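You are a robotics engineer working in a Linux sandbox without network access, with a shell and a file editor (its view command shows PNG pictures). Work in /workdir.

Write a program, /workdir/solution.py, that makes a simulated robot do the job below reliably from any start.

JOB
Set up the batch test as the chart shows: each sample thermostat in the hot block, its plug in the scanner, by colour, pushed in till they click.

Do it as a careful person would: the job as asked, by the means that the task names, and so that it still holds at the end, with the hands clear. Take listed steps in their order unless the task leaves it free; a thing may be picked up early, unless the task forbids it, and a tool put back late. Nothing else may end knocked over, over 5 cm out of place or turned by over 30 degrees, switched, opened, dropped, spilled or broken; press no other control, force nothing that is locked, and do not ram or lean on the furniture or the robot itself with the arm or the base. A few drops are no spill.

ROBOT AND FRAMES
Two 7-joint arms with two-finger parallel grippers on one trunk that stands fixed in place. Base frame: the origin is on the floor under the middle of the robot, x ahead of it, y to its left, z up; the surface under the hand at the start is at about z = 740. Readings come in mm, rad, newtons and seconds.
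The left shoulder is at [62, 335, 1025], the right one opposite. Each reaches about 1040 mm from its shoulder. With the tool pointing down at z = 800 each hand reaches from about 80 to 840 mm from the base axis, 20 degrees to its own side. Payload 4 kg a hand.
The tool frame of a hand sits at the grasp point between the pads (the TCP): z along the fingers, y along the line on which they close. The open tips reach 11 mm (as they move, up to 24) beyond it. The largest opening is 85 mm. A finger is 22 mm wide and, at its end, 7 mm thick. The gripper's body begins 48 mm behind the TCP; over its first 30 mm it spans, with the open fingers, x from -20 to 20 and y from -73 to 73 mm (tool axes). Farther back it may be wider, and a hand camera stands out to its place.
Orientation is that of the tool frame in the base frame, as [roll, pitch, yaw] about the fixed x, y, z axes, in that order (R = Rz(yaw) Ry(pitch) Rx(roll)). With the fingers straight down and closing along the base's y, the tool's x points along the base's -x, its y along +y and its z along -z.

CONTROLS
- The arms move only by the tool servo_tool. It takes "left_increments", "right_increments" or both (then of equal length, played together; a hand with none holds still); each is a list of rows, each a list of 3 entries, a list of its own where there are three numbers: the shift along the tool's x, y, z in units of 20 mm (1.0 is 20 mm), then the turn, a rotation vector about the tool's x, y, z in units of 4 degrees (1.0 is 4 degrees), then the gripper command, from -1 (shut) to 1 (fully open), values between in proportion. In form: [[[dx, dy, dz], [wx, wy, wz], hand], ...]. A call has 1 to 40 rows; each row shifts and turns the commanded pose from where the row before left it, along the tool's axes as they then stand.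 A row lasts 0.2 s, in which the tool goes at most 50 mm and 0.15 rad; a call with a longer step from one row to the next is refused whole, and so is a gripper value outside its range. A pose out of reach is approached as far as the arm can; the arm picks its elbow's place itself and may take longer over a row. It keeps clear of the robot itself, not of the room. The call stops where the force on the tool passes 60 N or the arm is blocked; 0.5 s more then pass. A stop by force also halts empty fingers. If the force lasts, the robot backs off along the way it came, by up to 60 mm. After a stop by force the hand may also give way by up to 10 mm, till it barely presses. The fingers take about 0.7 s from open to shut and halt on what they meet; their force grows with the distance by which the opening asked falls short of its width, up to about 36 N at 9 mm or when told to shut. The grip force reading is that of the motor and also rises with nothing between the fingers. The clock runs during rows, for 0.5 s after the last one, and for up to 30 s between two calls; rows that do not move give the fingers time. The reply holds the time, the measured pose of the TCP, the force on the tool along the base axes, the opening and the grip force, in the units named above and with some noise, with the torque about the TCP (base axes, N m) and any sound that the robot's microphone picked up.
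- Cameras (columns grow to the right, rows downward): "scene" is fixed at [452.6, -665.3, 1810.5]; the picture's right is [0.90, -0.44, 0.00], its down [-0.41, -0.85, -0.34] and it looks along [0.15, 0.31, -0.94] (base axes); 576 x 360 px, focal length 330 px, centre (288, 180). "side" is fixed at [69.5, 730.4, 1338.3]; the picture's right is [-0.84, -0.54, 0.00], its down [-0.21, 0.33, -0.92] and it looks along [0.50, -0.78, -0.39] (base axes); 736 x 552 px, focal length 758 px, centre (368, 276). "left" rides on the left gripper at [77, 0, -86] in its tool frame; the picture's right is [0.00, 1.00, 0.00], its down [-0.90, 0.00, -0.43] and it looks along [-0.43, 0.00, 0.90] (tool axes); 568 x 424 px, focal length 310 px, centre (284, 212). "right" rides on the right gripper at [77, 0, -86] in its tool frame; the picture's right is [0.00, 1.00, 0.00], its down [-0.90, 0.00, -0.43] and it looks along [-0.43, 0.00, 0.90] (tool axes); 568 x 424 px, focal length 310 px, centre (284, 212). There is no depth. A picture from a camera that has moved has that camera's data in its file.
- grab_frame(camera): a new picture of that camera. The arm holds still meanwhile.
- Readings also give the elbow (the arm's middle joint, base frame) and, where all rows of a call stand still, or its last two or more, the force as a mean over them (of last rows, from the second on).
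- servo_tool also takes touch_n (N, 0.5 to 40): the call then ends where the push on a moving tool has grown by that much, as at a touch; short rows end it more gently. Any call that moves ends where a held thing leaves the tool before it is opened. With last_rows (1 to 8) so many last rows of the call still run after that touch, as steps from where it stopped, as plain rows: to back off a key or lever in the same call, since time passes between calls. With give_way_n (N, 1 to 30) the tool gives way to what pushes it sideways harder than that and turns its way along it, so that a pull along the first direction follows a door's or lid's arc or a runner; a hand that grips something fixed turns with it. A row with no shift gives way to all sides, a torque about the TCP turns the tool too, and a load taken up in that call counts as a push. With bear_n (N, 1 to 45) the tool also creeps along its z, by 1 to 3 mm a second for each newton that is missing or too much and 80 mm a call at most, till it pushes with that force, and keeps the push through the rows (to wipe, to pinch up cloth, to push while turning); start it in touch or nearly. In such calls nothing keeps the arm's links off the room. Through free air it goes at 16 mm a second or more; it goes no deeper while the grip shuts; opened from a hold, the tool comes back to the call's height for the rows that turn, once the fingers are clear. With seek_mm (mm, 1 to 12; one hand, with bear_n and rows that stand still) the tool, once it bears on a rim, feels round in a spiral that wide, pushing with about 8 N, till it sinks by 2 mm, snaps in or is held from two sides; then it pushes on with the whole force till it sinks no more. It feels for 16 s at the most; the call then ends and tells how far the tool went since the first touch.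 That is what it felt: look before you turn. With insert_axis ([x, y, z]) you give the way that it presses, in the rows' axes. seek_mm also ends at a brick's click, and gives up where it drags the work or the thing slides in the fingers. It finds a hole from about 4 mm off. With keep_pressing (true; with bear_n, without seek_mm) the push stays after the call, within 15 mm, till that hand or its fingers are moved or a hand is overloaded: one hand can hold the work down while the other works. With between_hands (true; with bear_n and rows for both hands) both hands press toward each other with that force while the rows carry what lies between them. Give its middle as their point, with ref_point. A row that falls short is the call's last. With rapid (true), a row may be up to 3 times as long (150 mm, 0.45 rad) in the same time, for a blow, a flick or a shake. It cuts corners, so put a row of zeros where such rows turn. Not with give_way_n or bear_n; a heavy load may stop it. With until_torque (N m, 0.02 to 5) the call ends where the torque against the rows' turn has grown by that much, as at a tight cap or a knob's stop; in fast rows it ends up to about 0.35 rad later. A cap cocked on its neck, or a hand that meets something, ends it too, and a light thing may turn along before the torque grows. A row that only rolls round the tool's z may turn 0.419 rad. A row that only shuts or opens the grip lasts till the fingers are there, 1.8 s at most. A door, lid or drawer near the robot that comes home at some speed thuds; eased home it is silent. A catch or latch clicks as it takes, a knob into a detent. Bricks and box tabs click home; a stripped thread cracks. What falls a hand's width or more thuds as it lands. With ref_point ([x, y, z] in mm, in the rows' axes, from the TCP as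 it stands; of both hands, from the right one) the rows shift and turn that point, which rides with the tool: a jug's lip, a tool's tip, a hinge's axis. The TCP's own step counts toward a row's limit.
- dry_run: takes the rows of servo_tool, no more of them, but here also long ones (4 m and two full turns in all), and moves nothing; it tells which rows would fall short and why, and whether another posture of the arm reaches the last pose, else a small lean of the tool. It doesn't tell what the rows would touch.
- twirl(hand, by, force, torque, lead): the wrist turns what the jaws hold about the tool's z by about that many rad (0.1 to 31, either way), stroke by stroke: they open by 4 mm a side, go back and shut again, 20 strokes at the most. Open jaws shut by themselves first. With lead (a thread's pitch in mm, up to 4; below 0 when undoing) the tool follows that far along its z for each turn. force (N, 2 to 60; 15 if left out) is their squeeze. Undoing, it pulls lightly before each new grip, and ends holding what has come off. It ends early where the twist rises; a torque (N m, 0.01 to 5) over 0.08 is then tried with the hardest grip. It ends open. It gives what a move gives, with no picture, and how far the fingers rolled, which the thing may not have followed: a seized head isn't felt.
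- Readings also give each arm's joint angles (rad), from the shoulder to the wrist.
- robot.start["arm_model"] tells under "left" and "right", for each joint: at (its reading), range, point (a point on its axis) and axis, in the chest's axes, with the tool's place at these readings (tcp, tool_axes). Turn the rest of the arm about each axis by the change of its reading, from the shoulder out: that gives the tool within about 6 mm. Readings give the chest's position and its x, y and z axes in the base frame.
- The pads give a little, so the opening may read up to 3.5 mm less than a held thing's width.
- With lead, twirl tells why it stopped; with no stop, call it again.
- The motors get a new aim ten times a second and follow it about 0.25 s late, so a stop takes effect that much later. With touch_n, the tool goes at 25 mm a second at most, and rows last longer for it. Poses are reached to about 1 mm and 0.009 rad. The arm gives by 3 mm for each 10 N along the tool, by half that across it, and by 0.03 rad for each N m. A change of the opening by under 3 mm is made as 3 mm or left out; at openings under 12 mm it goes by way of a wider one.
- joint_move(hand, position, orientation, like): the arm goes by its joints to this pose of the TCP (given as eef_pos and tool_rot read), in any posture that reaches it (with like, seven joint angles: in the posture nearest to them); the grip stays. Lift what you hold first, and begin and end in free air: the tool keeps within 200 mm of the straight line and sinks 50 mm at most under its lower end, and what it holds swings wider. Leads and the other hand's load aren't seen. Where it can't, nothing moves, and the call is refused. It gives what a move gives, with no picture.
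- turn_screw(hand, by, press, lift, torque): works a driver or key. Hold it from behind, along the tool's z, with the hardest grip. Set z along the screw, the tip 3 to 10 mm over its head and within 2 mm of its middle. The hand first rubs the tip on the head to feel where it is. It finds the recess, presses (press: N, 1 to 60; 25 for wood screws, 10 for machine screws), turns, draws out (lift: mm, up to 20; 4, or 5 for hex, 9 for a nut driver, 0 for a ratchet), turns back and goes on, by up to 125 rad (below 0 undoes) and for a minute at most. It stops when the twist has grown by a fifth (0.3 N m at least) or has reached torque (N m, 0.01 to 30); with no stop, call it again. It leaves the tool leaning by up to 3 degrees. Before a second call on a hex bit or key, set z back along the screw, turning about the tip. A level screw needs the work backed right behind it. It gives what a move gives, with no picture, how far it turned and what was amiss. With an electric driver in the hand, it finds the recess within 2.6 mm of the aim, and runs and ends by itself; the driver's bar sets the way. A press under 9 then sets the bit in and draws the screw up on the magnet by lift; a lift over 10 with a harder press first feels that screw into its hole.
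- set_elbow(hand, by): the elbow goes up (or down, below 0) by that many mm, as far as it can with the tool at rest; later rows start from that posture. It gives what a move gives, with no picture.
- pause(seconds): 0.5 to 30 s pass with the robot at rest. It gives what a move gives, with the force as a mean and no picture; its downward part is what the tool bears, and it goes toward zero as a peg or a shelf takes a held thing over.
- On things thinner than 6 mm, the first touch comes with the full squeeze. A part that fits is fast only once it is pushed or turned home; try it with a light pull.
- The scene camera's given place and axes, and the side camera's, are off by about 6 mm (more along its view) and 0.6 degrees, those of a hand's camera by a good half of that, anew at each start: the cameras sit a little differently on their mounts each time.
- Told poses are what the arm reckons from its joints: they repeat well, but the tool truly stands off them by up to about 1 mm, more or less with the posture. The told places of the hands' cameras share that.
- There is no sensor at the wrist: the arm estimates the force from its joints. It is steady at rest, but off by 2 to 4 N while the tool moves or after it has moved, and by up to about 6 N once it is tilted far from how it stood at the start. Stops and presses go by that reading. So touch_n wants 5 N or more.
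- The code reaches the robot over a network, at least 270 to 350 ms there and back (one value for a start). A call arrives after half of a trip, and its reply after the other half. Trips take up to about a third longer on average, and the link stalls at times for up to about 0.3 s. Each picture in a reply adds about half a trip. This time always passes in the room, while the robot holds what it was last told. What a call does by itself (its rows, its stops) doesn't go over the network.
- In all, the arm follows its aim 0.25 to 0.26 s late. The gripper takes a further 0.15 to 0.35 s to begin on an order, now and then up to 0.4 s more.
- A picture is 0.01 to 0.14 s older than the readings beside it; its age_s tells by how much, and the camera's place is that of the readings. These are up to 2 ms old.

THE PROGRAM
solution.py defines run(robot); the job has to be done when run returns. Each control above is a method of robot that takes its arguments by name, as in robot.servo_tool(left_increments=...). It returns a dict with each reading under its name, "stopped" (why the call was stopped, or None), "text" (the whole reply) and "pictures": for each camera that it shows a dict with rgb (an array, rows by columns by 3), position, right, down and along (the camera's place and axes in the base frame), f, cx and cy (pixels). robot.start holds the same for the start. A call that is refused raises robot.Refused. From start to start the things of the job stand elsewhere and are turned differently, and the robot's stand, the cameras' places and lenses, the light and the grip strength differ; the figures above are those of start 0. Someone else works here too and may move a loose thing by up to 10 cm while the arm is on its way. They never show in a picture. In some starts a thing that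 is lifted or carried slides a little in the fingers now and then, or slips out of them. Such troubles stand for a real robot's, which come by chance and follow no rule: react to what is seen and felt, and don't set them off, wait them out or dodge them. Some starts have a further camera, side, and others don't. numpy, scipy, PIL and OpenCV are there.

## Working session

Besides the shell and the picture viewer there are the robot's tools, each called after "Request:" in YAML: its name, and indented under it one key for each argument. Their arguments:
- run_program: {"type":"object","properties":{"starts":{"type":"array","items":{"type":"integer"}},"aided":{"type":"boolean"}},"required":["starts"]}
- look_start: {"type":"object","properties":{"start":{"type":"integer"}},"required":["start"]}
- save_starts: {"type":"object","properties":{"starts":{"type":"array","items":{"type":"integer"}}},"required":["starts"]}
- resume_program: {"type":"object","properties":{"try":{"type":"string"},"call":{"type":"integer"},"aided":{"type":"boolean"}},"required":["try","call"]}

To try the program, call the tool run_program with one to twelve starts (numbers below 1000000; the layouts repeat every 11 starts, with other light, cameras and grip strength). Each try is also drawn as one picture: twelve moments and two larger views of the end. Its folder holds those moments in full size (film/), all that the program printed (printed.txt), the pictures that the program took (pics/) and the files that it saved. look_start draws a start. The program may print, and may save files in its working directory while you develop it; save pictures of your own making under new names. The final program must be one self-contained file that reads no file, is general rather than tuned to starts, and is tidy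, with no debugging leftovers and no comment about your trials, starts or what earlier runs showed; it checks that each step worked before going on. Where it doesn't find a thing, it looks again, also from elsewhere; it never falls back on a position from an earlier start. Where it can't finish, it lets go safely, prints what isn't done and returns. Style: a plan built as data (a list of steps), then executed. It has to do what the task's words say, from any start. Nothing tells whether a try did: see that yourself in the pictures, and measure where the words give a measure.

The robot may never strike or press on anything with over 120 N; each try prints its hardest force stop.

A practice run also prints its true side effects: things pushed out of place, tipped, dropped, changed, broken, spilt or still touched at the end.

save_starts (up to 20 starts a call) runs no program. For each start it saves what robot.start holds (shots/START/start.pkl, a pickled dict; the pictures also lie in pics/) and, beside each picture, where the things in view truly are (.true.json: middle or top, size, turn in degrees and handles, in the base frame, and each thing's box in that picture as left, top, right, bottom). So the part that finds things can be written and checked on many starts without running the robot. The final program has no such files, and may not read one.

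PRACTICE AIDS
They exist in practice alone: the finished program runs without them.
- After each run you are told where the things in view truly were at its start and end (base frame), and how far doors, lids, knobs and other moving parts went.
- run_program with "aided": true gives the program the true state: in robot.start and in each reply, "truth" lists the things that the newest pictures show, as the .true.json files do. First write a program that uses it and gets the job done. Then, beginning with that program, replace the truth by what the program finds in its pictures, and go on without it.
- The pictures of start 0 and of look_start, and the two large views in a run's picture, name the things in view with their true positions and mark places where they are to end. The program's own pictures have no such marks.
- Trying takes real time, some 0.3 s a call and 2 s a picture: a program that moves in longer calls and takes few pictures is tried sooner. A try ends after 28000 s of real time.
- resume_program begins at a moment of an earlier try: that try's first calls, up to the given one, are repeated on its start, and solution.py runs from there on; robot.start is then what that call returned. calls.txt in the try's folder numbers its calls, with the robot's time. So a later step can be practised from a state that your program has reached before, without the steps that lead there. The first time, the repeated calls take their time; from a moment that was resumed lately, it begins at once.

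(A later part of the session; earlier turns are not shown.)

```bash
cd /workdir && wc -l src/*.py && cat src/p5_job.py
```

```text
   168 src/p0_head.py
   232 src/p1_vision.py
   341 src/p2_ends.py
   125 src/p3_arm.py
   525 src/p4_bench.py
   569 src/p5_job.py
  1960 total
# ----------------------------------------------------------------------------- doing the job

FLYING_ROOM = (150, 0)     # an empty hand travels this high above the bench and this far before the panels
SWINGING_ROOMS = ((250, 130), (200, 130), (250, 40))        # a move by the joints swings wide and needs more
CLEAR_HEIGHT = 215.0       # no plugged cord reaches a hand that is this high
SURVEY_SPOTS = (-110 - 20j, -110 - 300j, -70 - 530j, 90 - 530j, -70 + 240j, 90 + 250j)
ANY_SIDE = (0, 0.6, -0.6, 1.2, -1.2)
PUSH_LIMIT = 48.0
RIM_FORCE = 12.0           # a nose that has not entered at this push stands on the socket's rim
# Places, aside and higher, at which a nose is tried.  An end that has slid in the fingers hangs lower.
PECKS = ((0, 0.3), (0, 2.3), (0, 4.5), (-2, 0.5), (2, 0.5), (0, -1.8), (0, 6.5), (-2, 3.5), (2, 3.5), (-4, 1), (4, 1))
SNAG_FORCE = 13.0          # a cord that holds a carried end back by this much has caught on something
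SEATED = -1.4              # an end that stands farther out of its socket than this is not home


def view_of(target, distance, heading, tilt):
    """The tool's pose from which its camera sees a place just ahead of the fingers."""
    rotation = hand_down(heading, tilt)
    sight = rotation @ rot(1, 0.15) @ CAMERA_LOOK
    return frame(target - distance * sight - rotation @ CAMERA_MOUNT, rotation)


def parking_place(hand):
    side = 1 if hand == "left" else -1
    return frame((330, side * 600, 1060), hand_down(side * 0.4, 0))


class Job:
    """The actions that the plan is made of."""

    def __init__(self, robot):
        self.robot, self.bench = robot, None
        self.arms = {hand: Arm(robot, hand) for hand in HANDS}
        self.mounts = {hand: np.zeros(6) for hand in HANDS}
        self.views, self.calibrated, self.parked, self.working = [], set(), set(), "right"
        self.tried = {name: [] for name in NAMES}
        self.begun, self.pushed_home, self.done = set(), set(), set()
        self.next_lead, self.waits = None, dict.fromkeys(COLOURS, 0)

    # ------------------------------------------------------------------ getting about

    def hands(self):
        """Both hands, the one at work first."""
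        return sorted(HANDS, key=lambda hand: hand != self.working)

    def travel(self, hand, pose):
        """Bring an empty hand to a pose, over the top of everything, with the other one out of the way."""
        for other in HANDS:
            if other != hand:
                self.park(other)
        self.parked.discard(hand)
        self.working = hand
        self.fly(self.arms[hand], pose)
        return self.arms[hand]

    def way_up(self, pose, height, distance):
        """From a pose straight up to a height above the bench, then back to a distance before the panels."""
        high = shifted(pose, (0, 0, max(0, BENCH_HEIGHT + height - pose[2, 3])))
        return [high, shifted(high, -max(0, self.bench.point(pose).real + distance) * self.bench.panels["plug"][:3, 0])]

    def fly(self, arm, pose):
        arm.ask_opening(FULL_OPENING)
        way = [arm.aim, pose]
        far = np.linalg.norm(pose[:2, 3] - arm.aim[:2, 3]) > 60
        if far or self.bench.hand_room(between(way, 20, 0.2), FULL_OPENING) < 5:
            way[1:1] = self.way_up(arm.aim, *FLYING_ROOM) + self.way_up(pose, *FLYING_ROOM)[::-1]
        if not arm.can_follow(way[1:]) or arm.move(*way[1:]):
            if np.linalg.norm(arm.force) > 10:
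                self.get_clear(arm)
            self.swing_over(arm, pose)

    def swing_over(self, arm, pose):
        """Get to a pose in a fresh posture, which is taken up in the open air."""
        arm.move(*self.way_up(arm.aim, *SWINGING_ROOMS[0]))
        ways = (self.way_up(pose, *room)[::-1] for room in SWINGING_ROOMS + (FLYING_ROOM,))
        way = next((way for way in ways if in_reach(arm.hand, way)), self.way_up(pose, *FLYING_ROOM)[:1])
        arm.swing_to(way[0])
        stopped = arm.move(*way[1:], pose)
        if stopped:
            raise Trouble(f"the {arm.hand} hand did not get to its place: {stopped}")

    def get_clear(self, arm):
        """Raise an empty hand by touch.  A cord that hangs on it is given slack, so that it drops off."""
        for opening in (FULL_OPENING, 10, FULL_OPENING, 10):
            if np.linalg.norm(arm.force) > 7:
                slack = [shifted(arm.aim, reach * arm.force / np.linalg.norm(arm.force)) for reach in (75, 50, 25, 0)]
                arm.move(next(pose for pose in slack if pose is slack[-1] or pose[2, 3] > BENCH_HEIGHT + 55
                              and self.bench.hand_room([pose], FULL_OPENING) > 8), step=15)
                arm.set_opening(opening)
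                print("  slack", arm.force)  # dev
            stopped = arm.move(self.way_up(arm.aim, CLEAR_HEIGHT, 0)[0], step=10, touch_n=8)
            if not stopped and np.linalg.norm(arm.force) < 9:
                return
            print("  held", arm.force)  # dev
        raise Trouble(f"a cord hangs on the {arm.hand} hand")

    def park(self, hand):
        if hand not in self.parked:
            if self.bench is None:
                self.arms[hand].swing_to(parking_place(hand))
            else:
                self.fly(self.arms[hand], parking_place(hand))
            self.parked.add(hand)

    def stand_clear(self):
        for hand in HANDS:
            self.park(hand)

    # ------------------------------------------------------------------ looking

    def find_boxes(self):
        """Place the boxes roughly from whichever cameras show them, then closely with a hand's camera."""
        self.stand_clear()
        cameras = self.robot.start["pictures"]
        pictures = [Picture(data) for data in cameras.values()]
        pictures += [Picture(self.robot.grab_frame(camera=camera)["pictures"][camera])
                     for camera in cameras if camera not in HANDS]
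        for _, hot_block in guess_station(pictures):
            self.bench, self.views = Planner(hot_block), []
            try:
                self.calibrate(min(HANDS, key=lambda hand: from_shoulder(hand, self.bench.panels["plug"][:3, 3])))
                return
            except Trouble:
                self.stand_clear()
        raise Trouble("the hot block and the scanner are not to be seen")

    def calibrate(self, hand):
        """Measure the boxes' places, and how the hand's camera sits, from several sides."""
        if hand in self.calibrated:
            return
        bench = self.bench
        kinds = sorted(KINDS, key=lambda kind: from_shoulder(hand, bench.panels[kind][:3, 3]))
        for kind in kinds[:1] if self.calibrated else kinds:
            panel = bench.panels[kind]
            for swing, tilts in ((55, (30, 45)), (20, (55, 45)), (-20, (55, 45)), (-55, (30, 45)), (0, (15, 25, 35))):
                poses = [view_of(apply(panel, (0, y, 80)), 200, yaw_of(panel) + np.radians(swing), np.radians(tilt))
                         for y in (0, 50, -50) for tilt in tilts]
                pose = next((pose for pose in poses if in_reach(hand, [pose])), None)
                if pose is not None and (kind == kinds[0] or abs(swing) == 20):
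                    self.views.append((hand, self.travel(hand, pose).picture()))
        panels, mounts = bench.panels, self.mounts
        for search in (16, 6, 3):
            panels, mounts, marks, misfit = adjust_station(self.views, panels, mounts, search)
        print(" calibration", hand, marks, round(misfit, 2), np.round(mounts[hand], 1), [np.round([*panel[:3, 3], np.degrees(yaw_of(panel))], 2) for panel in panels.values()])  # dev
        if misfit > 0.8 or min(marks.values()) < 8:
            raise Trouble("the labels of the boxes are not where they were expected")
        bench.panels, self.mounts = panels, mounts
        self.calibrated.add(hand)

    def picture_from(self, hand, pose):
        self.calibrate(hand)
        return self.travel(hand, pose).picture().correct(self.mounts[hand])

    def picture_of(self, target, distance, swings, tilts, hands=None):
        """A picture of a place by the first of these hands that can get a clear sight of it, or None."""
        heading = yaw_of(self.bench.panels["thermostat"])
        hands = hands or sorted(HANDS, key=lambda hand: from_shoulder(hand, target) - 150 * (hand == self.working))
        for hand, tilt, swing in itertools.product(hands, tilts, swings):
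            pose = view_of(target, distance, heading + swing, np.radians(tilt))
            if (in_reach(hand, [pose]) and self.bench.hand_room([pose], FULL_OPENING) > 15
                    and self.bench.in_sight(pose, target)):
                return self.picture_from(hand, pose)
        return None

    def look_at(self, point, distance, swings=ANY_SIDE, hands=None):
        """Look down on a point of the plan view; returns the loose ends that are seen well."""
        picture = self.picture_of(self.bench.place(point)[:3, 3], distance, swings, (20, 30, 10, 40, 50), hands)
        return self.bench.note(picture) if picture else {}

    def survey(self):
        """Map the leads."""
        for spot in SURVEY_SPOTS:
            self.look_at(spot, 300)

    def search(self, name):
        """Look for a loose end from several sides where it was last seen and where its cord leads, then all over."""
        bench = self.bench
        for swings in (ANY_SIDE, (1.0, 1.5), (-1.0, -1.5)):
            if name not in bench.ends and name in bench.lost:
                self.look_at(bench.lost[name], 250, swings)
            if name not in bench.ends and bench.pose_of(partner(name)) is not None:
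                chain = bench.course(name)
                tip = off_boxes(next((point for point in chain[1:] if inland(point) > 0), chain[-1]))
                self.look_at(tip + 10 * np.exp(1j * np.angle(tip - complex(500, -BOX_SPACING / 2))), 250, swings)
        bench.lost.pop(name, None)
        for spot in SURVEY_SPOTS:
            if name not in bench.ends:
                self.look_at(spot, 280)

    def examine(self, name):
        """Look closely wherever a lead comes near another loose one."""
        line = evenly(self.bench.course(name), 60)
        near = line[(distances(line, self.bench.cords(self.bench.loose(name[0]))) < 22) & (inland(line) > 5)]
        while len(near):
            spot = near[np.abs(near - near[0]) < 70].mean()
            self.look_at(spot - 15, 200)
            near = near[np.abs(near - spot) > 70]

    def depths(self, kind, colours, swings=(0, 0.25, -0.25)):
        """How far the ends of these colours stand out of their sockets (below 0); None for an empty socket."""
        sockets = {colour: self.bench.socket((colour, kind)) for colour in colours}
        target = np.mean([apply(socket, (-15, 0, 12)) for socket in sockets.values()], axis=0)
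        picture = self.picture_of(target, 185, swings, (30, 25, 35, 40))
        if picture is None:
            raise Trouble(f"no hand can look at the {BOXES[kind].name}")
        marks, pixels = find_marks(picture, self.bench.panels[kind], kind, 5)
        if len(marks) > 2:         # the labels show by how much the hand truly stands off its reading
            picture.centre += np.median(pixels - picture.project(apply(self.bench.panels[kind], marks)), axis=0)
        print(" marks", len(marks), picture.centre)  # dev
        self.bench.note(picture)
        scene = Scene(picture, self.bench.panels["thermostat"])
        depths = {colour: scene.depth_in_socket((colour, kind), socket) for colour, socket in sockets.items()}
        print(" depths", kind, depths)  # dev
        return depths

    def depth(self, name):
        """The same for one end; a bad result is checked from another side."""
        for swings in ((0, 0.25, -0.25), (0.4, -0.4, 0)):
            depth = self.depths(name[1], name[:1], swings)[name[0]]
            if depth is not None and depth > SEATED:
                break
        return depth

    # ------------------------------------------------------------------ handling a lead

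    def confirm(self, move, fussy):
        """Look closely at what a move is to grip.  Returns the move brought up to date, or None if it does not fit."""
        bench, name, grip, by_cord = self.bench, move.name, move.grip, move.action == "draw"
        hover, was, point = shifted(grip.tool, (0, 0, HOVER)), bench.ends.get(name), bench.point(grip.held)
        clutter = bench.clutter(bench.things_near(point, name, by_cord), grip)
        target = apply(grip.held, corners((-8, 8), (-8, 8), (2,))) if by_cord else end_corners(was.pose, name[1])
        if bench.in_sight(hover, target):
            seen = bench.note(self.picture_from(move.hand, hover))
        else:
            seen = self.look_at(bench.point(grip.held, -10), 200, ANY_SIDE + (1.8, -1.8), [move.hand])
        if by_cord:
            cord = bench.cords([name[0]])
            gap = nearest(point, cord)
            if gap > 12:
                return None
            change = bench.place(cord[np.abs(cord - point) < gap + 2].mean()) @ inverse(bench.place(point))
        elif name in seen:
            change = seen[name].pose @ inverse(was.pose)
            if (abs(bench.point(seen[name].pose, -PIVOT) - bench.point(was.pose, -PIVOT)) > 12
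                    or abs(yaw_of(change)) > 0.25 or (fussy and seen[name].on_edge != was.on_edge)):
                return None
        else:
            bench.lose(name)
            self.search(name)
            return None
        grip = grip._replace(tool=change @ grip.tool, held=change @ grip.held)
        if fussy and bench.clutter(bench.things_near(point, name, by_cord), grip) > clutter + 2:
            return None
        return move._replace(grip=grip) if bench.hand_room([grip.tool], grip.opening) > 2 else None

    def line_up(self, name):
        """Choose the next move for an end and hover over it, once a look has confirmed it."""
        self.search(name)
        for attempt in range(6):
            move = self.bench.move_by_cord(name, self.hands()) if attempt == 4 else None    # the end shows too poorly
            move = move or self.bench.next_move(name, self.hands(), self.tried[name])
            if move is None:
                raise Trouble("no hand can get at it" if name in self.bench.ends else "it is nowhere to be seen")
            print(" ", name, "plan", move.hand, move.action, np.round(self.bench.point(move.grip.held)), "heading %.0f" % np.degrees(self.bench.heading(move.grip.tool)), "tilt %.0f" % np.degrees(np.arccos(-move.grip.tool[2, 2])), "opening %.0f cost %.1f route %.2f" % (move.grip.opening, move.grip.cost, move.route.cost), np.round([self.bench.point(p) for p in move.route.poses[1:-1]][:3]), "z %.0f" % (move.route.poses[1][2, 3] - 740))  # dev
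            move = self.confirm(move, fussy=attempt < 3)
            if move is not None:
< truncated lines 275-288 >
...er the fingers to a pose, by touch for the last part of the way."""
        stopped = arm.move(shifted(tool, (0, 0, 16)), step=15)
        for _ in range(3):
            if not stopped and distance_between(arm.pose, tool) > 1.3:
                arm.aim = arm.pose
                stopped = arm.move(tool, step=4, touch_n=8)
        if arm.pose[2, 3] > tool[2, 3] + leeway:
            raise Trouble("the fingers met something on the way down")

    def shut_on(self, arm, grip):
        arm.set_opening(grip.opening)
        self.come_down(arm, grip.tool)
        arm.set_opening(0)

    def rest_on(self, arm, grip):
        arm.set_opening(0)
        self.come_down(arm, grip.tool, leeway=10)

    def pinch(self, arm, grip):
        """Shut the fingers on a cord.  One that sinks into the pads may cling to them, so it is taken anew."""
        self.shut_on(arm, grip)
        for along in (5, -5):
            if arm.opening < 0.6:
                arm.set_opening(16)
                self.come_down(arm, shifted(grip.tool, along * grip.held[:3, 0]))
                arm.set_opening(0)
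                print("  pinched anew", arm.opening)  # dev

    def let_go(self, arm, opening):
        """Open the fingers and draw them back and up."""
        arm.set_opening(opening)
        back = arm.aim @ frame((0, 0, -15))
        if arm.move(back, shifted(back, (0, 0, 60)), step=10, touch_n=9):
            self.get_clear(arm)

    def relay(self, move, take, least, most, force=10):
        """Take hold, see that the opening is between two limits, follow the route with at most a force, and let go."""
        arm = self.arms[move.hand]
        try:
            take(arm, move.grip)
            higher = max(arm.pose[2, 3] - move.grip.tool[2, 3] - SLIDING_PRESS, 0)         # it may lie on a cord
            way = [shifted(pose, (0, 0, higher)) for pose in carried(move.grip, move.route.poses)]
            if not least <= arm.opening < most:
                raise Trouble(f"the fingers shut to {arm.opening:.1f} mm")
            stopped = arm.move(*way[:-1], step=10, touch_n=force)
            print("  relaid", stopped, arm.opening, arm.force)  # dev
            if stopped and arm.pose[2, 3] > way[-2][2, 3] + 30:            # it is hauled as high as the cord allows
                stopped = arm.move(way[-2], step=10, touch_n=force)
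            arm.move(shifted(arm.aim, (0, 0, way[-1][2, 3] - arm.aim[2, 3])) if stopped else way[-1], step=5, touch_n=7)
            if not stopped:
                self.bench.foresee(move.name, move.route.chain)
        finally:
            self.let_go(arm, max(arm.opening + 12, 16))
            self.get_clear(arm)
            self.look_at(move.route.chain[2], 280)
        if stopped:
            raise Trouble(f"moving it to a better place: {stopped}")

    def draw(self, move):
        """Pinch the cord and pull it, so that the end trails to a free place."""
        self.relay(move, self.pinch, -np.inf, 7)

    def slide(self, move):
        """Press the shut fingers lightly on an end and take it along the bench to a free place."""
        self.relay(move, self.rest_on, -np.inf, 7, force=22)

    def shift(self, move):
        """Lift an end a little by its body and lay it in a free place."""
        self.relay(move, self.shut_on, 8, move.grip.width + 3)

    def pick_up(self, arm, name, grip):
        """Grip an end by its body.  Returns the grip as it came out."""
        self.shut_on(arm, grip)
        if not -2.7 < arm.opening - SHAPES[name[1]].width < 1.5:
            raise Trouble(f"the fingers shut to {arm.opening:.1f} mm on it")
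        aside = (inverse(arm.pose) @ grip.held)[1, 3]
        return grip._replace(tool=shifted(arm.pose, aside * arm.pose[:3, 1]))

    def carry(self, arm, name, grip, poses):
        """Lead a held end through poses, then look whether it has slid.  Returns the grip as it is now."""
        pull = min(SNAG_FORCE + 5 * (self.tried[name].count("take_home") - 1), 23)
        for part in (poses[:1], poses[1:]):
            stopped = arm.move(*carried(grip, part), step=20, turn=0.1, touch_n=pull)
            if stopped or arm.opening < 6:
                raise Trouble(f"carrying it: {stopped or 'it slipped out'}")
        scene = Scene(arm.picture().correct(self.mounts[arm.hand]), self.bench.panels["thermostat"])
        slip = scene.slip(name, arm.pose @ inverse(grip.tool) @ grip.held)
        print("  in hand", np.round(slip[0, 3], 1), np.round(np.degrees(yaw_of(slip))), arm.opening, arm.force)  # dev
        return grip._replace(held=grip.held @ slip)

    def press(self, arm, axis, home, rim):
        """Push toward the tool's pose home, in short steps that give way sideways: a step past the click,
        or till it goes no farther.  Returns how far past home the tool got (below 0: short of it), and its push."""
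        past_click = False
        for _ in range(22):
            depth, force = axis[:3, 0] @ (arm.pose[:3, 3] - home[:3, 3]), axis[:3, :3].T @ arm.force
            print("   push", np.round(axis[:3, :3].T @ (arm.pose[:3, 3] - home[:3, 3]), 1), np.round(force, 1), arm.opening, arm.clicked)  # dev
            if past_click or depth > 3 or -force[0] > (RIM_FORCE if depth < rim else PUSH_LIMIT):
                break
            past_click = arm.clicked
            ease = np.sign(force[1:]) * np.maximum(np.abs(force[1:]) - 2, 0) / 5
            arm.move(shifted(arm.aim, axis[:3, :3] @ (3, *np.clip(ease, -1.5, 1.5))), step=2, loaded=True)
        arm.move(arm.pose, step=5, loaded=True)
        return depth, -force[0]

    def insert(self, arm, name, grip):
        """Push the held end into its socket.  A nose that meets the rim is drawn back and tried a little aside."""
        socket, nose = self.bench.socket(name), SHAPES[name[1]].nose
        arm.clicked = False
        for aside, higher in PECKS:
            home, = carried(grip, [socket @ frame((0, aside, higher))])
            stopped = arm.move(shifted(home, -(nose + APPROACH_GAP) * socket[:3, 0]), step=10)
            if stopped:
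                raise Trouble(f"bringing it before its socket: {stopped}")
            arm.move(shifted(home, -(nose + 2) * socket[:3, 0]), step=3)
            arm.move(shifted(home, -(nose - 4) * socket[:3, 0]), step=2, loaded=True)
            depth, push = self.press(arm, socket, home, 2.5 - nose)
            if arm.clicked or (depth > 2.5 - nose and push > RIM_FORCE / 2):
                return
            if depth > 2.5 - nose:
                raise Trouble("it gave way in the fingers")
            print("  rim", aside, higher)  # dev
        raise Trouble("its nose did not find the socket")

    def put_down(self, arm, grip):
        """Lay whatever the fingers hold on the bench, away from the panels and back toward where it came from."""
        pose = arm.pose @ inverse(grip.tool) @ grip.held
        point, height = self.bench.point(pose), pose[2, 3] - BENCH_HEIGHT
        if arm.opening > 6 and height > 15:
            if abs(point - self.bench.point(grip.held)) < 70:
                pose, point = grip.held, self.bench.point(grip.held)
            elif point.real < 15:
                point += 1j * np.clip((self.bench.point(grip.held) - point).imag, -50, 50)
                point = complex(-120, point.imag) if off_boxes(point + 90) != point + 90 else point
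            above = self.bench.place(point, height, self.bench.heading(pose))
            arm.move(*carried(grip, [above]), step=15, touch_n=SNAG_FORCE)
            arm.move(shifted(arm.aim, (0, 0, 7 - height)), step=5, touch_n=7)
        return self.bench.point(arm.pose)

    def take_home(self, move):
        """Carry an end to its socket and push it in."""
        arm, name, grip = self.arms[move.hand], move.name, move.grip
        try:
            grip = self.pick_up(arm, name, grip)
            grip = self.carry(arm, name, grip, move.route.poses[:-1])
            self.insert(arm, name, grip)
        except (Trouble, self.robot.Refused):
            point = self.put_down(arm, grip)
            self.let_go(arm, max(arm.opening + 8, grip.opening))
            del self.bench.ends[name]
            self.get_clear(arm)
            self.look_at(point, 280)
            raise
        if arm.clicked:
            self.pushed_home.add(name)
        self.let_go(arm, SHAPES[name[1]].width + 10)
        del self.bench.ends[name]
        self.bench.plugged.add(name)
        self.bench.foresee(name, move.route.chain)

    def push_from_behind(self, name, depth):
        """Shut the fingers round the boot of an end that stands in its socket, and push on the back of its body.

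        The flatter the fingers lie, the harder the wrist can push."""
        socket, shape = self.bench.socket(name), SHAPES[name[1]]
        for tilt, hand in itertools.product(np.radians((50, 40, 30, 20)), self.hands()):
            home = fingers_at(socket, -shape.length, -1 - 22 * np.sin(tilt), tilt, 6)
            start = shifted(home, (depth - 2.5) * socket[:3, 0])
            if in_reach(hand, [shifted(start, (0, 0, HOVER)), start, shifted(home, 15 * socket[:3, 0])]):
                self.calibrate(hand)
                arm = self.travel(hand, shifted(start, (0, 0, HOVER)))
                arm.clicked = False
                arm.set_opening(26)
                if not (arm.move(shifted(start, (0, 0, 25)), step=15) or arm.move(start, step=4, touch_n=8)):
                    arm.set_opening(4)
                    if self.press(arm, socket, home, -99)[0] > -3 or arm.clicked:
                        self.pushed_home.add(name)
                self.let_go(arm, 24)
                return
        raise Trouble("no hand can get behind it")

    # ------------------------------------------------------------------ the steps for a lead

    def perform(self, move):
        self.tried[move.name].append(move.action)
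        getattr(self, move.action)(move)

    def connect(self, colour):
        """Size up a lead; returns the steps for the end that is to go next, and for the rest of the lead."""
        bench, again, self.next_lead = self.bench, [Step("connect", (colour,))], colour
        names = [(colour, kind) for kind in KINDS if (colour, kind) not in self.begun]
        for name in names:
            self.search(name)
        if all(bench.pose_of((colour, kind)) is None for kind in KINDS):
            raise Trouble("the lead is nowhere to be seen")
        self.examine(names[0])
        pins = {name: bench.pinning(name) for name in names}
        unpinned = [name for name in names if not pins[name]]
        print(" pins", pins, self.waits[colour])  # dev
        if any(pins.values()) and self.waits[colour] < (1 if unpinned else 2):         # the lead on top goes first
            self.waits[colour] += 1
            self.next_lead = min(set().union(*pins.values()))
            return again
        for name in names if len(names) > 1 else ():
            move = bench.next_move(name, self.hands(), self.tried[name])
            if move is not None and move.action in ("slide", "draw") and self.tried[name].count("free") < 4:
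                self.tried[name].append("free")
                return [Step("free", (name,))] + again
        name = min(unpinned or names, key=lambda name: bench.awkwardness(name, self.hands()))
        self.begun.add(name)
        return [Step("plug_in", (name,))] + again * (len(names) > 1)

    def free(self, name):
        """Bring an end within grasp while the other one is still loose, if a closer look bears out the need."""
        move = self.line_up(name)
        if move.action in DETOURS:
            self.perform(move)

    def plug_in(self, name):
        """Get one end into its socket, so that it is heard to click and seen to be home."""
        for _ in range(4):
            if name not in self.bench.plugged:
                self.perform(self.line_up(name))
        if name not in self.bench.plugged:
            raise Trouble("it could not be brought to where a hand can take it")
        for pushes in range(3):
            depth = self.depth(name)
            if depth is None:
                self.bench.plugged.remove(name)
                self.pushed_home.discard(name)
                raise Trouble("it did not stay in its socket")
            if name in self.pushed_home and depth > SEATED - 0.5 * pushes:
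                self.done.add(name)
                return
            if pushes < 2:
                self.push_from_behind(name, depth)
        raise Trouble("it does not go home")

    def inspect(self, rounds):
        """See that every end is home.  While rounds are left, returns the steps that put that right and look again."""
        for kind in KINDS:
            for colour, depth in self.depths(kind, COLOURS).items():
                name = colour, kind
                if name in self.done and (depth is None or depth < (SEATED if rounds > 1 else SEATED - 0.5)):
                    print("INSPECT", colour, kind, depth)  # dev
                    self.done.remove(name)
                    self.pushed_home.discard(name)
        repairs = [Step("plug_in", (name,)) for name in NAMES if name not in self.done]
        return repairs + [Step("inspect", (rounds - 1,))] if repairs and rounds else []


# ----------------------------------------------------------------------------- the plan

Step = namedtuple("Step", "action arguments failures", defaults=((), 0))
ATTEMPTS = 3               # of a step that meets trouble
REPAIR_ROUNDS = 3


def make_plan():
    return ([Step("find_boxes"), Step("survey")]
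            + [Step("connect", (colour,)) for colour in COLOURS]
            + [Step("inspect", (REPAIR_ROUNDS,)), Step("stand_clear")])


def take_next(plan, job):
    """The next step.  The leads may be connected in any order, so the one that suits best goes first."""
    leads = list(itertools.takewhile(lambda step: step.action == "connect", plan))
    leads = [step for step in leads if step.arguments == (job.next_lead,)] or leads
    step = (leads or plan)[0]
    if len(leads) > 1:
        step = min(leads, key=lambda lead: job.bench.untimeliness(*lead.arguments))
    print(" order", step, [(s.arguments[0][0], round(float(job.bench.untimeliness(*s.arguments)), 2)) for s in leads if len(leads) > 1])  # dev
    plan.remove(step)
    return step


def run(robot):
    job, plan = Job(robot), make_plan()
    while plan:
        step = take_next(plan, job)
        try:
            plan[:0] = getattr(job, step.action)(*step.arguments) or []
        except (Trouble, robot.Refused) as trouble:
            print(" ".join([step.action, *map(str, np.ravel(step.arguments))]) + f": {trouble}")
            if step.failures + 1 < ATTEMPTS:
                plan.insert(0, step._replace(failures=step.failures + 1))
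            elif step.action == "find_boxes":
                plan = plan[-1:]
    missing = [" ".join(name) for name in NAMES if name not in job.done]
    print("Not done: " + ", ".join(missing) if missing else "All twelve ends are plugged in.")
```

```bash
cd /workdir && cat src/p0_head.py && cat src/p3_arm.py && cat dev_tail.py && cat build.sh
```

```text
"""Batch test set-up: six sample thermostats into the hot block, their plugs into the scanner.

The job is a list of steps (see make_plan) that run() works through.  Lengths are in mm,
angles in rad.  A frame is a 4 x 4 matrix.  Three kinds of frame are used:
  panel  origin on the bench under the middle of a box's front, x into the box, z up
  end    origin in the middle of the front of a thermostat's or plug's body, x along its nose
  tool   the robot's own tool frame
A point of the "plan view" is the complex number x + iy in the hot block's panel frame.
"""
import functools
import itertools
from collections import namedtuple

import cv2
import numpy as np
from scipy import ndimage, sparse
from scipy.optimize import least_squares, minimize
from scipy.sparse.csgraph import dijkstra
from scipy.spatial.transform import Rotation

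# ----------------------------------------------------------------------------- the equipment

COLOURS = ("red", "orange", "yellow", "green", "blue", "white")    # channels 1 to 6 of the chart
KINDS = ("thermostat", "plug")
NAMES = tuple(itertools.product(COLOURS, KINDS))                   # the twelve ends of the six leads
HANDS = ("left", "right")

Box = namedtuple("Box", "name pitch half_width depth")
BOXES = {"thermostat": Box("hot block", 42.0, 130.0, 112.0),
         "plug": Box("scanner", 38.0, 118.0, 110.0)}
BOX_HEIGHT = 90.0
BOX_SPACING = 280.0        # the scanner stands about this far to the right of the hot block
SOCKET_HEIGHT = 45.0
LABEL_HEIGHT = 71.5
BENCH_HEIGHT = 740.0
BENCH_FRONT = -230.0       # the bench's edges in the hot block's panel frame
BENCH_RIGHT = -680.0
LINK, LINKS = 14.0, 31     # a lead, from the front of one end's body to the other's, as a chain
BOOT = 30.0                # the cord leaves an end this far, or two links, behind the front of its body
PIVOT = 14.0               # an end gripped askew turns about a point this far behind the front of its body

Shape = namedtuple("Shape", "length width height nose")
SHAPES = {"thermostat": Shape(22.0, 18.0, 10.0, 12.0), "plug": Shape(24.0, 13.0, 11.0, 10.0)}

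# Chromaticity of each paint after dividing the picture by the bench's colour.
TINTS = {"red": (0.32, -0.165, -0.155), "orange": (0.28, -0.07, -0.21), "yellow": (0.2, 0.025, -0.225),
         "green": (-0.075, 0.1, -0.025), "blue": (-0.14, -0.08, 0.22), "grey": (0.02, -0.04, 0.02)}


def partner(name):
    """The other end of the same lead."""
    return name[0], KINDS[1 - KINDS.index(name[1])]


# ----------------------------------------------------------------------------- geometry

def rot(axis, angle):
    """Rotation matrix about the x (0), y (1) or z (2) axis."""
    c, s = np.cos(angle), np.sin(angle)
    i, j = (axis + 1) % 3, (axis + 2) % 3
    matrix = np.eye(3)
    matrix[i, i], matrix[i, j], matrix[j, i], matrix[j, j] = c, -s, s, c
    return matrix


def frame(position=(0, 0, 0), rotation=np.eye(3)):
    matrix = np.eye(4)
    matrix[:3, :3], matrix[:3, 3] = rotation, position
    return matrix


def level_frame(x, y, z, yaw):
    return frame((x, y, z), rot(2, yaw))


def skewed(yaw, ahead=0.0):
    """The change of an end's frame when it turns between the fingers and slides ahead."""
    return level_frame(ahead - PIVOT, 0, 0, yaw) @ frame((PIVOT, 0, 0))


def inverse(pose):
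    return frame(-pose[:3, :3].T @ pose[:3, 3], pose[:3, :3].T)


def apply(pose, points):
    return np.asarray(points, float) @ pose[:3, :3].T + pose[:3, 3]


def shifted(pose, offset):
    """The pose moved by an offset along the base axes."""
    return frame(pose[:3, 3] + offset, pose[:3, :3])


def yaw_of(pose):
    return np.arctan2(pose[1, 0], pose[0, 0])


def wrap(angle):
    return (angle + np.pi) % (2 * np.pi) - np.pi


def turn_between(a, b):
    """Rotation vector from pose a to pose b, in a's axes."""
    return Rotation.from_matrix(a[:3, :3].T @ b[:3, :3]).as_rotvec()


def distance_between(a, b):
    return np.linalg.norm(b[:3, 3] - a[:3, 3])


def angle_between(a, b):
    return np.linalg.norm(turn_between(a, b))


def blend(a, b, share):
    turn = Rotation.from_rotvec(turn_between(a, b) * share).as_matrix()
    return frame(a[:3, 3] + (b[:3, 3] - a[:3, 3]) * share, a[:3, :3] @ turn)


def corners(xs, ys, zs):
    return np.array(list(itertools.product(xs, ys, zs)), float)


def hand_down(yaw, tilt):
    """Fingers down and swung by tilt toward yaw, with the camera on that side, above them."""
    return rot(2, yaw) @ rot(1, -tilt) @ np.diag([1.0, -1.0, -1.0])


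def socket_frame(panel, kind, colour):
    """Where an end's frame lies once it is home."""
    return panel @ frame((0, (2.5 - COLOURS.index(colour)) * BOXES[kind].pitch, SOCKET_HEIGHT))


# ----------------------------------------------------------------------------- the gripper's shape

CAMERA_MOUNT = np.array([77.0, 0.0, -86.0])
CAMERA_LOOK = np.array([-0.43, 0.0, 0.903])


def tip_reach(opening):
    """How far the finger tips stand beyond the TCP."""
    return np.sqrt(57.5 ** 2 - (opening / 2 - 5.7) ** 2) - 33.0


def finger_parts(opening):
    """Both fingers as convex parts; each is two rectangles (half width, y from, y to, z)."""
    gap, tip = opening / 2, tip_reach(opening)
    knuckle = 66.0 + (opening - 30.0) * 0.06
    parts = [((11, gap, gap + 7.5, tip), (11, gap, gap + 7.5, tip - 38)),
             ((8, gap + 6, gap + 12, tip - 2), (8, gap + 6, gap + 16, tip - 36)),
             ((13.5, gap + 1, gap + 20, tip - 37), (13.5, gap + 1, gap + 33, tip - 54)),
             ((19.5, gap + 1, gap + 15, tip - 42), (19.5, 6, 22, -78)),
             ((11, gap + 18, gap + 33, tip - 54), (11, knuckle - 16, knuckle, -72))]
    return [np.vstack([corners((-x, x), (side * y0, side * y1), (z,)) for x, y0, y1, z in part])
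            for part in parts for side in (1, -1)]


@functools.lru_cache(maxsize=None)
def hand_points(opening):
    """Points along the edges of the fingers, the gripper's body, the cameras and the wrist."""
    parts = finger_parts(opening) + [corners((-38, 38), (-38, 38), (-78, -150)),
                                     corners((40, 102), (-20, 20), (-68, -125)),
                                     corners((-48, 95), (-48, 48), (-135, -200)),
                                     corners((-48, 48), (-48, 48), (-200, -340))]
    a, b = np.triu_indices(8, 1)
    return np.vstack([part[a] + (part[b] - part[a]) * share for part in parts for share in np.linspace(0, 1, 5)])


# ----------------------------------------------------------------------------- the arms

SHOULDERS = {"left": np.array([60.0, 330.0, 1025.0]), "right": np.array([60.0, -330.0, 1025.0])}
UPPER_ARM, FOREARM, WRIST_TO_TCP = 420.8, 314.4, 309.5
JOINT_SIGNS = {"left": np.array([-1, 1, 1, 1, 1, 1, 1]), "right": np.array([1, 1, -1, 1, -1, 1, -1])}
JOINT_LIMITS = np.array([3.05, 2.2, 3.05, 2.53, 3.05, 2.04, 3.05])
FULL_OPENING = 85.0


def from_shoulder(hand, point):
    return np.linalg.norm(point - SHOULDERS[hand])


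def postures(hand, pose):
    """The postures that reach a pose with the elbow high and room to spare, as (strain, joint angles)."""
    reach = pose[:3, 3] - WRIST_TO_TCP * pose[:3, 2] - SHOULDERS[hand]
    distance = np.linalg.norm(reach)
    if not 280 < distance < UPPER_ARM + FOREARM - 9 or np.hypot(*reach[:2]) < 180:
        return
    toward = reach / distance
    side = np.array([-toward[1], toward[0], 0]) / np.hypot(*toward[:2])
    along = (UPPER_ARM ** 2 - FOREARM ** 2 + distance ** 2) / (2 * distance)
    for swivel in (0, 0.3, -0.3, 0.6, -0.6, 0.9, -0.9):
        outward = np.cross(toward, side) * np.cos(swivel) + side * np.sin(swivel)
        upper = along * toward + np.sqrt(UPPER_ARM ** 2 - along ** 2) * outward
        turned, angles = np.eye(3), []
        for link in (upper / UPPER_ARM, (reach - upper) / FOREARM, pose[:3, 2]):
            x, y, z = turned.T @ link
            angles += [np.arctan2(y, x), np.arctan2(np.hypot(x, y), z)]
            turned = turned @ rot(2, angles[-2]) @ rot(1, angles[-1])
        angles = np.append(angles, np.arctan2(*(turned.T @ -pose[:3, 0])[1::-1]))
        for joints in (angles, wrap(angles * [1, 1, 1, 1, 1, -1, 1] + [0, 0, 0, 0, np.pi, 0, np.pi])):
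            if np.all(np.abs(joints) < JOINT_LIMITS - 0.1):
                yield 2 * swivel ** 2 + joints[4] ** 2 + 0.3 * joints[6] ** 2, JOINT_SIGNS[hand] * joints


def between(poses, step, turn):
    """The way from the first pose through the others, in steps no longer than given."""
    way = []
    for a, b in zip(poses, poses[1:]):
        count = max(distance_between(a, b) / step, angle_between(a, b) / turn, 1)
        way += [blend(a, b, share) for share in np.linspace(0, 1, int(np.ceil(count)) + 1)[1:]]
    return way


def in_reach(hand, poses):
    """Whether the hand reaches these poses and the way between them."""
    return (all(any(postures(hand, pose)) for pose in poses)
            and all(any(postures(hand, pose)) for pose in between(poses, 120, 0.6)))


class Trouble(Exception):
    """A step did not work out; the text tells what was seen or felt."""


class Arm:
    """One arm: its latest readings, the pose it was last told, and its moves."""

    def __init__(self, robot, hand):
        self.robot, self.hand = robot, hand
        self.grip, self.clicked = 1.0, False
        self.read(robot.start)
        self.aim = self.pose

    def read(self, reply):
        hand = self.hand
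        if f"{hand}_eef_pos" in reply:
            rotation = Rotation.from_euler("xyz", reply[f"{hand}_tool_rot"]).as_matrix()
            self.pose = frame(reply[f"{hand}_eef_pos"], rotation)
            self.force, self.opening = np.array(reply[f"{hand}_wrist_force"]), reply[f"{hand}_opening"]
        self.clicked |= any(word in str(reply.get("heard")) for word in ("snap", "click"))
        return reply

    def rows(self, way):
        return [[((inverse(a) @ b)[:3, 3] / 20).tolist(), (np.degrees(turn_between(a, b)) / 4).tolist(), self.grip]
                for a, b in zip([self.aim] + way, way)]

    def move(self, *poses, step=45.0, turn=0.14, loaded=False, **options):
        """Go through the poses.  Returns why the arm stopped short, or None."""
        way = between([self.aim, *poses], step, turn)
        for first in range(0, len(way), 40):
            part = way[first:first + 40]
            reply = self.read(self.robot.servo_tool(**{f"{self.hand}_increments": self.rows(part)}, **options))
            if reply["stopped"]:
                self.aim = self.pose
                return reply["stopped"]
            self.aim = part[-1]
        if not loaded:
            miss = distance_between(self.pose, self.aim) + 100 * angle_between(self.pose, self.aim)
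            self.aim = blend(self.aim, self.pose, 1.0 if miss > 6 else 0.3)
            if miss > 20:
                return "the hand fell short"
        return None

    def can_follow(self, poses):
        """Ask the robot whether the hand could go through these poses."""
        reply = self.robot.dry_run(**{f"{self.hand}_increments": self.rows(between([self.aim, *poses], 400, 1.0))})
        return "every row is in reach" in reply["text"]

    def swing_to(self, pose):
        """Go to a pose by the joints, into the posture with the elbow high."""
        _, like = min(postures(self.hand, pose), key=lambda entry: entry[0], default=(0, np.zeros(7)))
        try:
            reply = self.read(self.robot.joint_move(
                hand=self.hand, position=pose[:3, 3].tolist(), like=like.tolist(),
                orientation=Rotation.from_matrix(pose[:3, :3]).as_euler("xyz").tolist()))
        except self.robot.Refused as refusal:
            raise Trouble(f"the {self.hand} arm cannot get there: {refusal}") from refusal
        self.aim = self.pose
        if reply["stopped"]:
            raise Trouble(f"the {self.hand} arm {reply['stopped']}")

    def ask_opening(self, opening):
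        """Set the opening for the moves to come."""
        self.grip = float(np.clip(2 * opening / FULL_OPENING - 1, -1, 1))

    def set_opening(self, opening):
        self.ask_opening(opening)
        self.move(self.aim, loaded=True)

    def picture(self):
        reply = self.read(self.robot.grab_frame(camera=self.hand))
        return Picture(reply["pictures"][self.hand], self.pose, self.opening)




# ============================================================================= development only
import pickle as _pickle, sys as _sys, traceback as _traceback
_plain_run = run


class _Logged:
    def __init__(self, robot):
        self._robot, self.start, self.Refused, self.n, self.pics, self.log = robot, robot.start, robot.Refused, 0, 0, []

    def __getattr__(self, name):
        def call(**k):
            reply = getattr(self._robot, name)(**k)
            self.n += 1
            names, f = [], _sys._getframe(1)
            while f and f.f_code.co_name != "run":
                names.append(f.f_code.co_name); f = f.f_back
            self.log.append((self.n, name, names[::-1], k, {a: b for a, b in reply.items() if a not in ("pictures", "text")}))
            hand = k.get("hand") or k.get("camera") or ("left" if "left_increments" in k else "right")
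            if name == "dry_run":
                if "every row" not in reply["text"]:
                    print("   .%d dry_run" % self.n, names[1], reply["text"][:260])
            elif name == "grab_frame":
                self.pics += 1
                pic = dict(reply["pictures"][k["camera"]]); pic["state"] = self.log[-1][4]; pic["names"] = names; pic["hand"] = hand
                job = _JOB[0]
                if job.bench is not None:
                    pic["job"] = dict(panels=job.bench.panels, mounts=job.mounts, plugged=set(job.bench.plugged), ends={a: tuple(b) for a, b in job.bench.ends.items()})
                pic["rgb"] = cv2.imencode(".png", np.asarray(pic["rgb"]))[1]
                _pickle.dump(pic, open("p%03d.pkl" % self.n, "wb"))
                print("   .%d picture" % self.n, hand, "/".join(names[::-1][:4]), reply.get("time"))
            elif reply.get("stopped") or reply.get("heard") or name == "joint_move" or "pick_up" in names[:3] and "set_opening" in names:
                print("   .%d" % self.n, name, hand, "/".join(names[::-1]), reply.get("time"), reply.get(hand + "_eef_pos"), reply.get(hand + "_opening"),
                      reply.get(hand + "_joint angles") if name == "joint_move" else reply.get(hand + "_wrist_force"), str(reply.get("stopped"))[:150], reply.get("heard"))
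            return reply
        return call


_JOB = []
_plain_init = Job.__init__


def _init(self, robot):
    _JOB[:] = [self]
    _plain_init(self, robot)


Job.__init__ = _init


def run(robot):
    np.set_printoptions(suppress=True, linewidth=200)
    logged = _Logged(robot)
    out, _sys.stdout = _sys.stdout, open("dev.txt", "w", buffering=1)
    try:
        _plain_run(logged)
    except Exception:
        print("CRASH", _traceback.format_exc())
    finally:
        _sys.stdout.close()
        _sys.stdout = out
        _pickle.dump(logged.log, open("log.pkl", "wb"))
        text = open("dev.txt").read()
        lines = [line[:110] for line in text.split("\n") if line and line[0] not in " ."]
        print("\n".join(lines[-8:]), text[text.find("CRASH"):][-500:] if "CRASH" in text else "")
#!/bin/sh
cd /workdir && cat src/p*.py > lib.py
if [ "$1" = final ]; then grep -v '# dev$' lib.py > solution.py; else cat lib.py dev_tail.py $1 > solution.py; fi
```

```bash
cd /workdir && sed -n 270,292p src/p5_job.py; grep -n "does not go home\|green', 'plug\|did not stay" runs/036_start82/dev.txt | cut -c1-220 | head -40
```

```text
                    self.travel(move.hand, hover)
                way = [move.grip.tool] + carried(move.grip, move.route.poses)
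                if not arm.can_follow(way):
                    self.swing_over(arm, hover)
                if arm.can_follow(way):
                    return move
                self.tried[name].append(move.action)
        raise Trouble("it does not stay in sight and in reach")

    def come_down(self, arm, tool, leeway=3.5):
        """Lower the fingers to a pose, by touch for the last part of the way."""
        stopped = arm.move(shifted(tool, (0, 0, 16)), step=15)
        for _ in range(3):
            if not stopped and distance_between(arm.pose, tool) > 1.3:
                arm.aim = arm.pose
                stopped = arm.move(tool, step=4, touch_n=8)
        if arm.pose[2, 3] > tool[2, 3] + leeway:
            raise Trouble("the fingers met something on the way down")

    def shut_on(self, arm, grip):
        arm.set_opening(grip.opening)
        self.come_down(arm, grip.tool)
        arm.set_opening(0)
240: pins {('green', 'thermostat'): set(), ('green', 'plug'): set()} 0
241: order Step(action='plug_in', arguments=(('green', 'plug'),), failures=0) []
242:  ('green', 'plug') plan right take_home (135-560j) heading -8 tilt 20 opening 27 cost 0.0 route 0.05 [ 82.-565.j -75.-580.j -75.-299.j] z 130
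333:plug_in green plug: it does not go home
334: order Step(action='plug_in', arguments=(('green', 'plug'),), failures=1) []
363:plug_in green plug: it does not go home
364: order Step(action='plug_in', arguments=(('green', 'plug'),), failures=2) []
393:plug_in green plug: it does not go home
422: order Step(action='plug_in', arguments=(('green', 'plug'),), failures=0) []
429:plug_in green plug: it did not stay in its socket
430: order Step(action='plug_in', arguments=(('green', 'plug'),), failures=1) []
433:  ('green', 'plug') plan right slide (-32-293j) heading 45 tilt 30 opening 0 cost 3.9 route 5.55 [-80.-320.j] z 6
435:  ('green', 'plug') plan right slide (-33-293j) heading -135 tilt 45 opening 0 cost 10.7 route 5.36 [-80.-265.j] z 6
443:  ('green', 'plug') plan right slide (-39-287j) heading -135 tilt 0 opening 0 cost 1.3 route 5.54 [-87.-315.j] z 6
447:  ('green', 'plug') plan right slide (-50-296j) heading 0 tilt 0 opening 0 cost 0.0 route 1.04 [-76.-281.j] z 6
451:  ('green', 'plug') plan right take_home (-76-278j) heading -62 tilt 15 opening 27 cost 1.0 route 0.00 [-70.-299.j -50.-299.j] z 62
```

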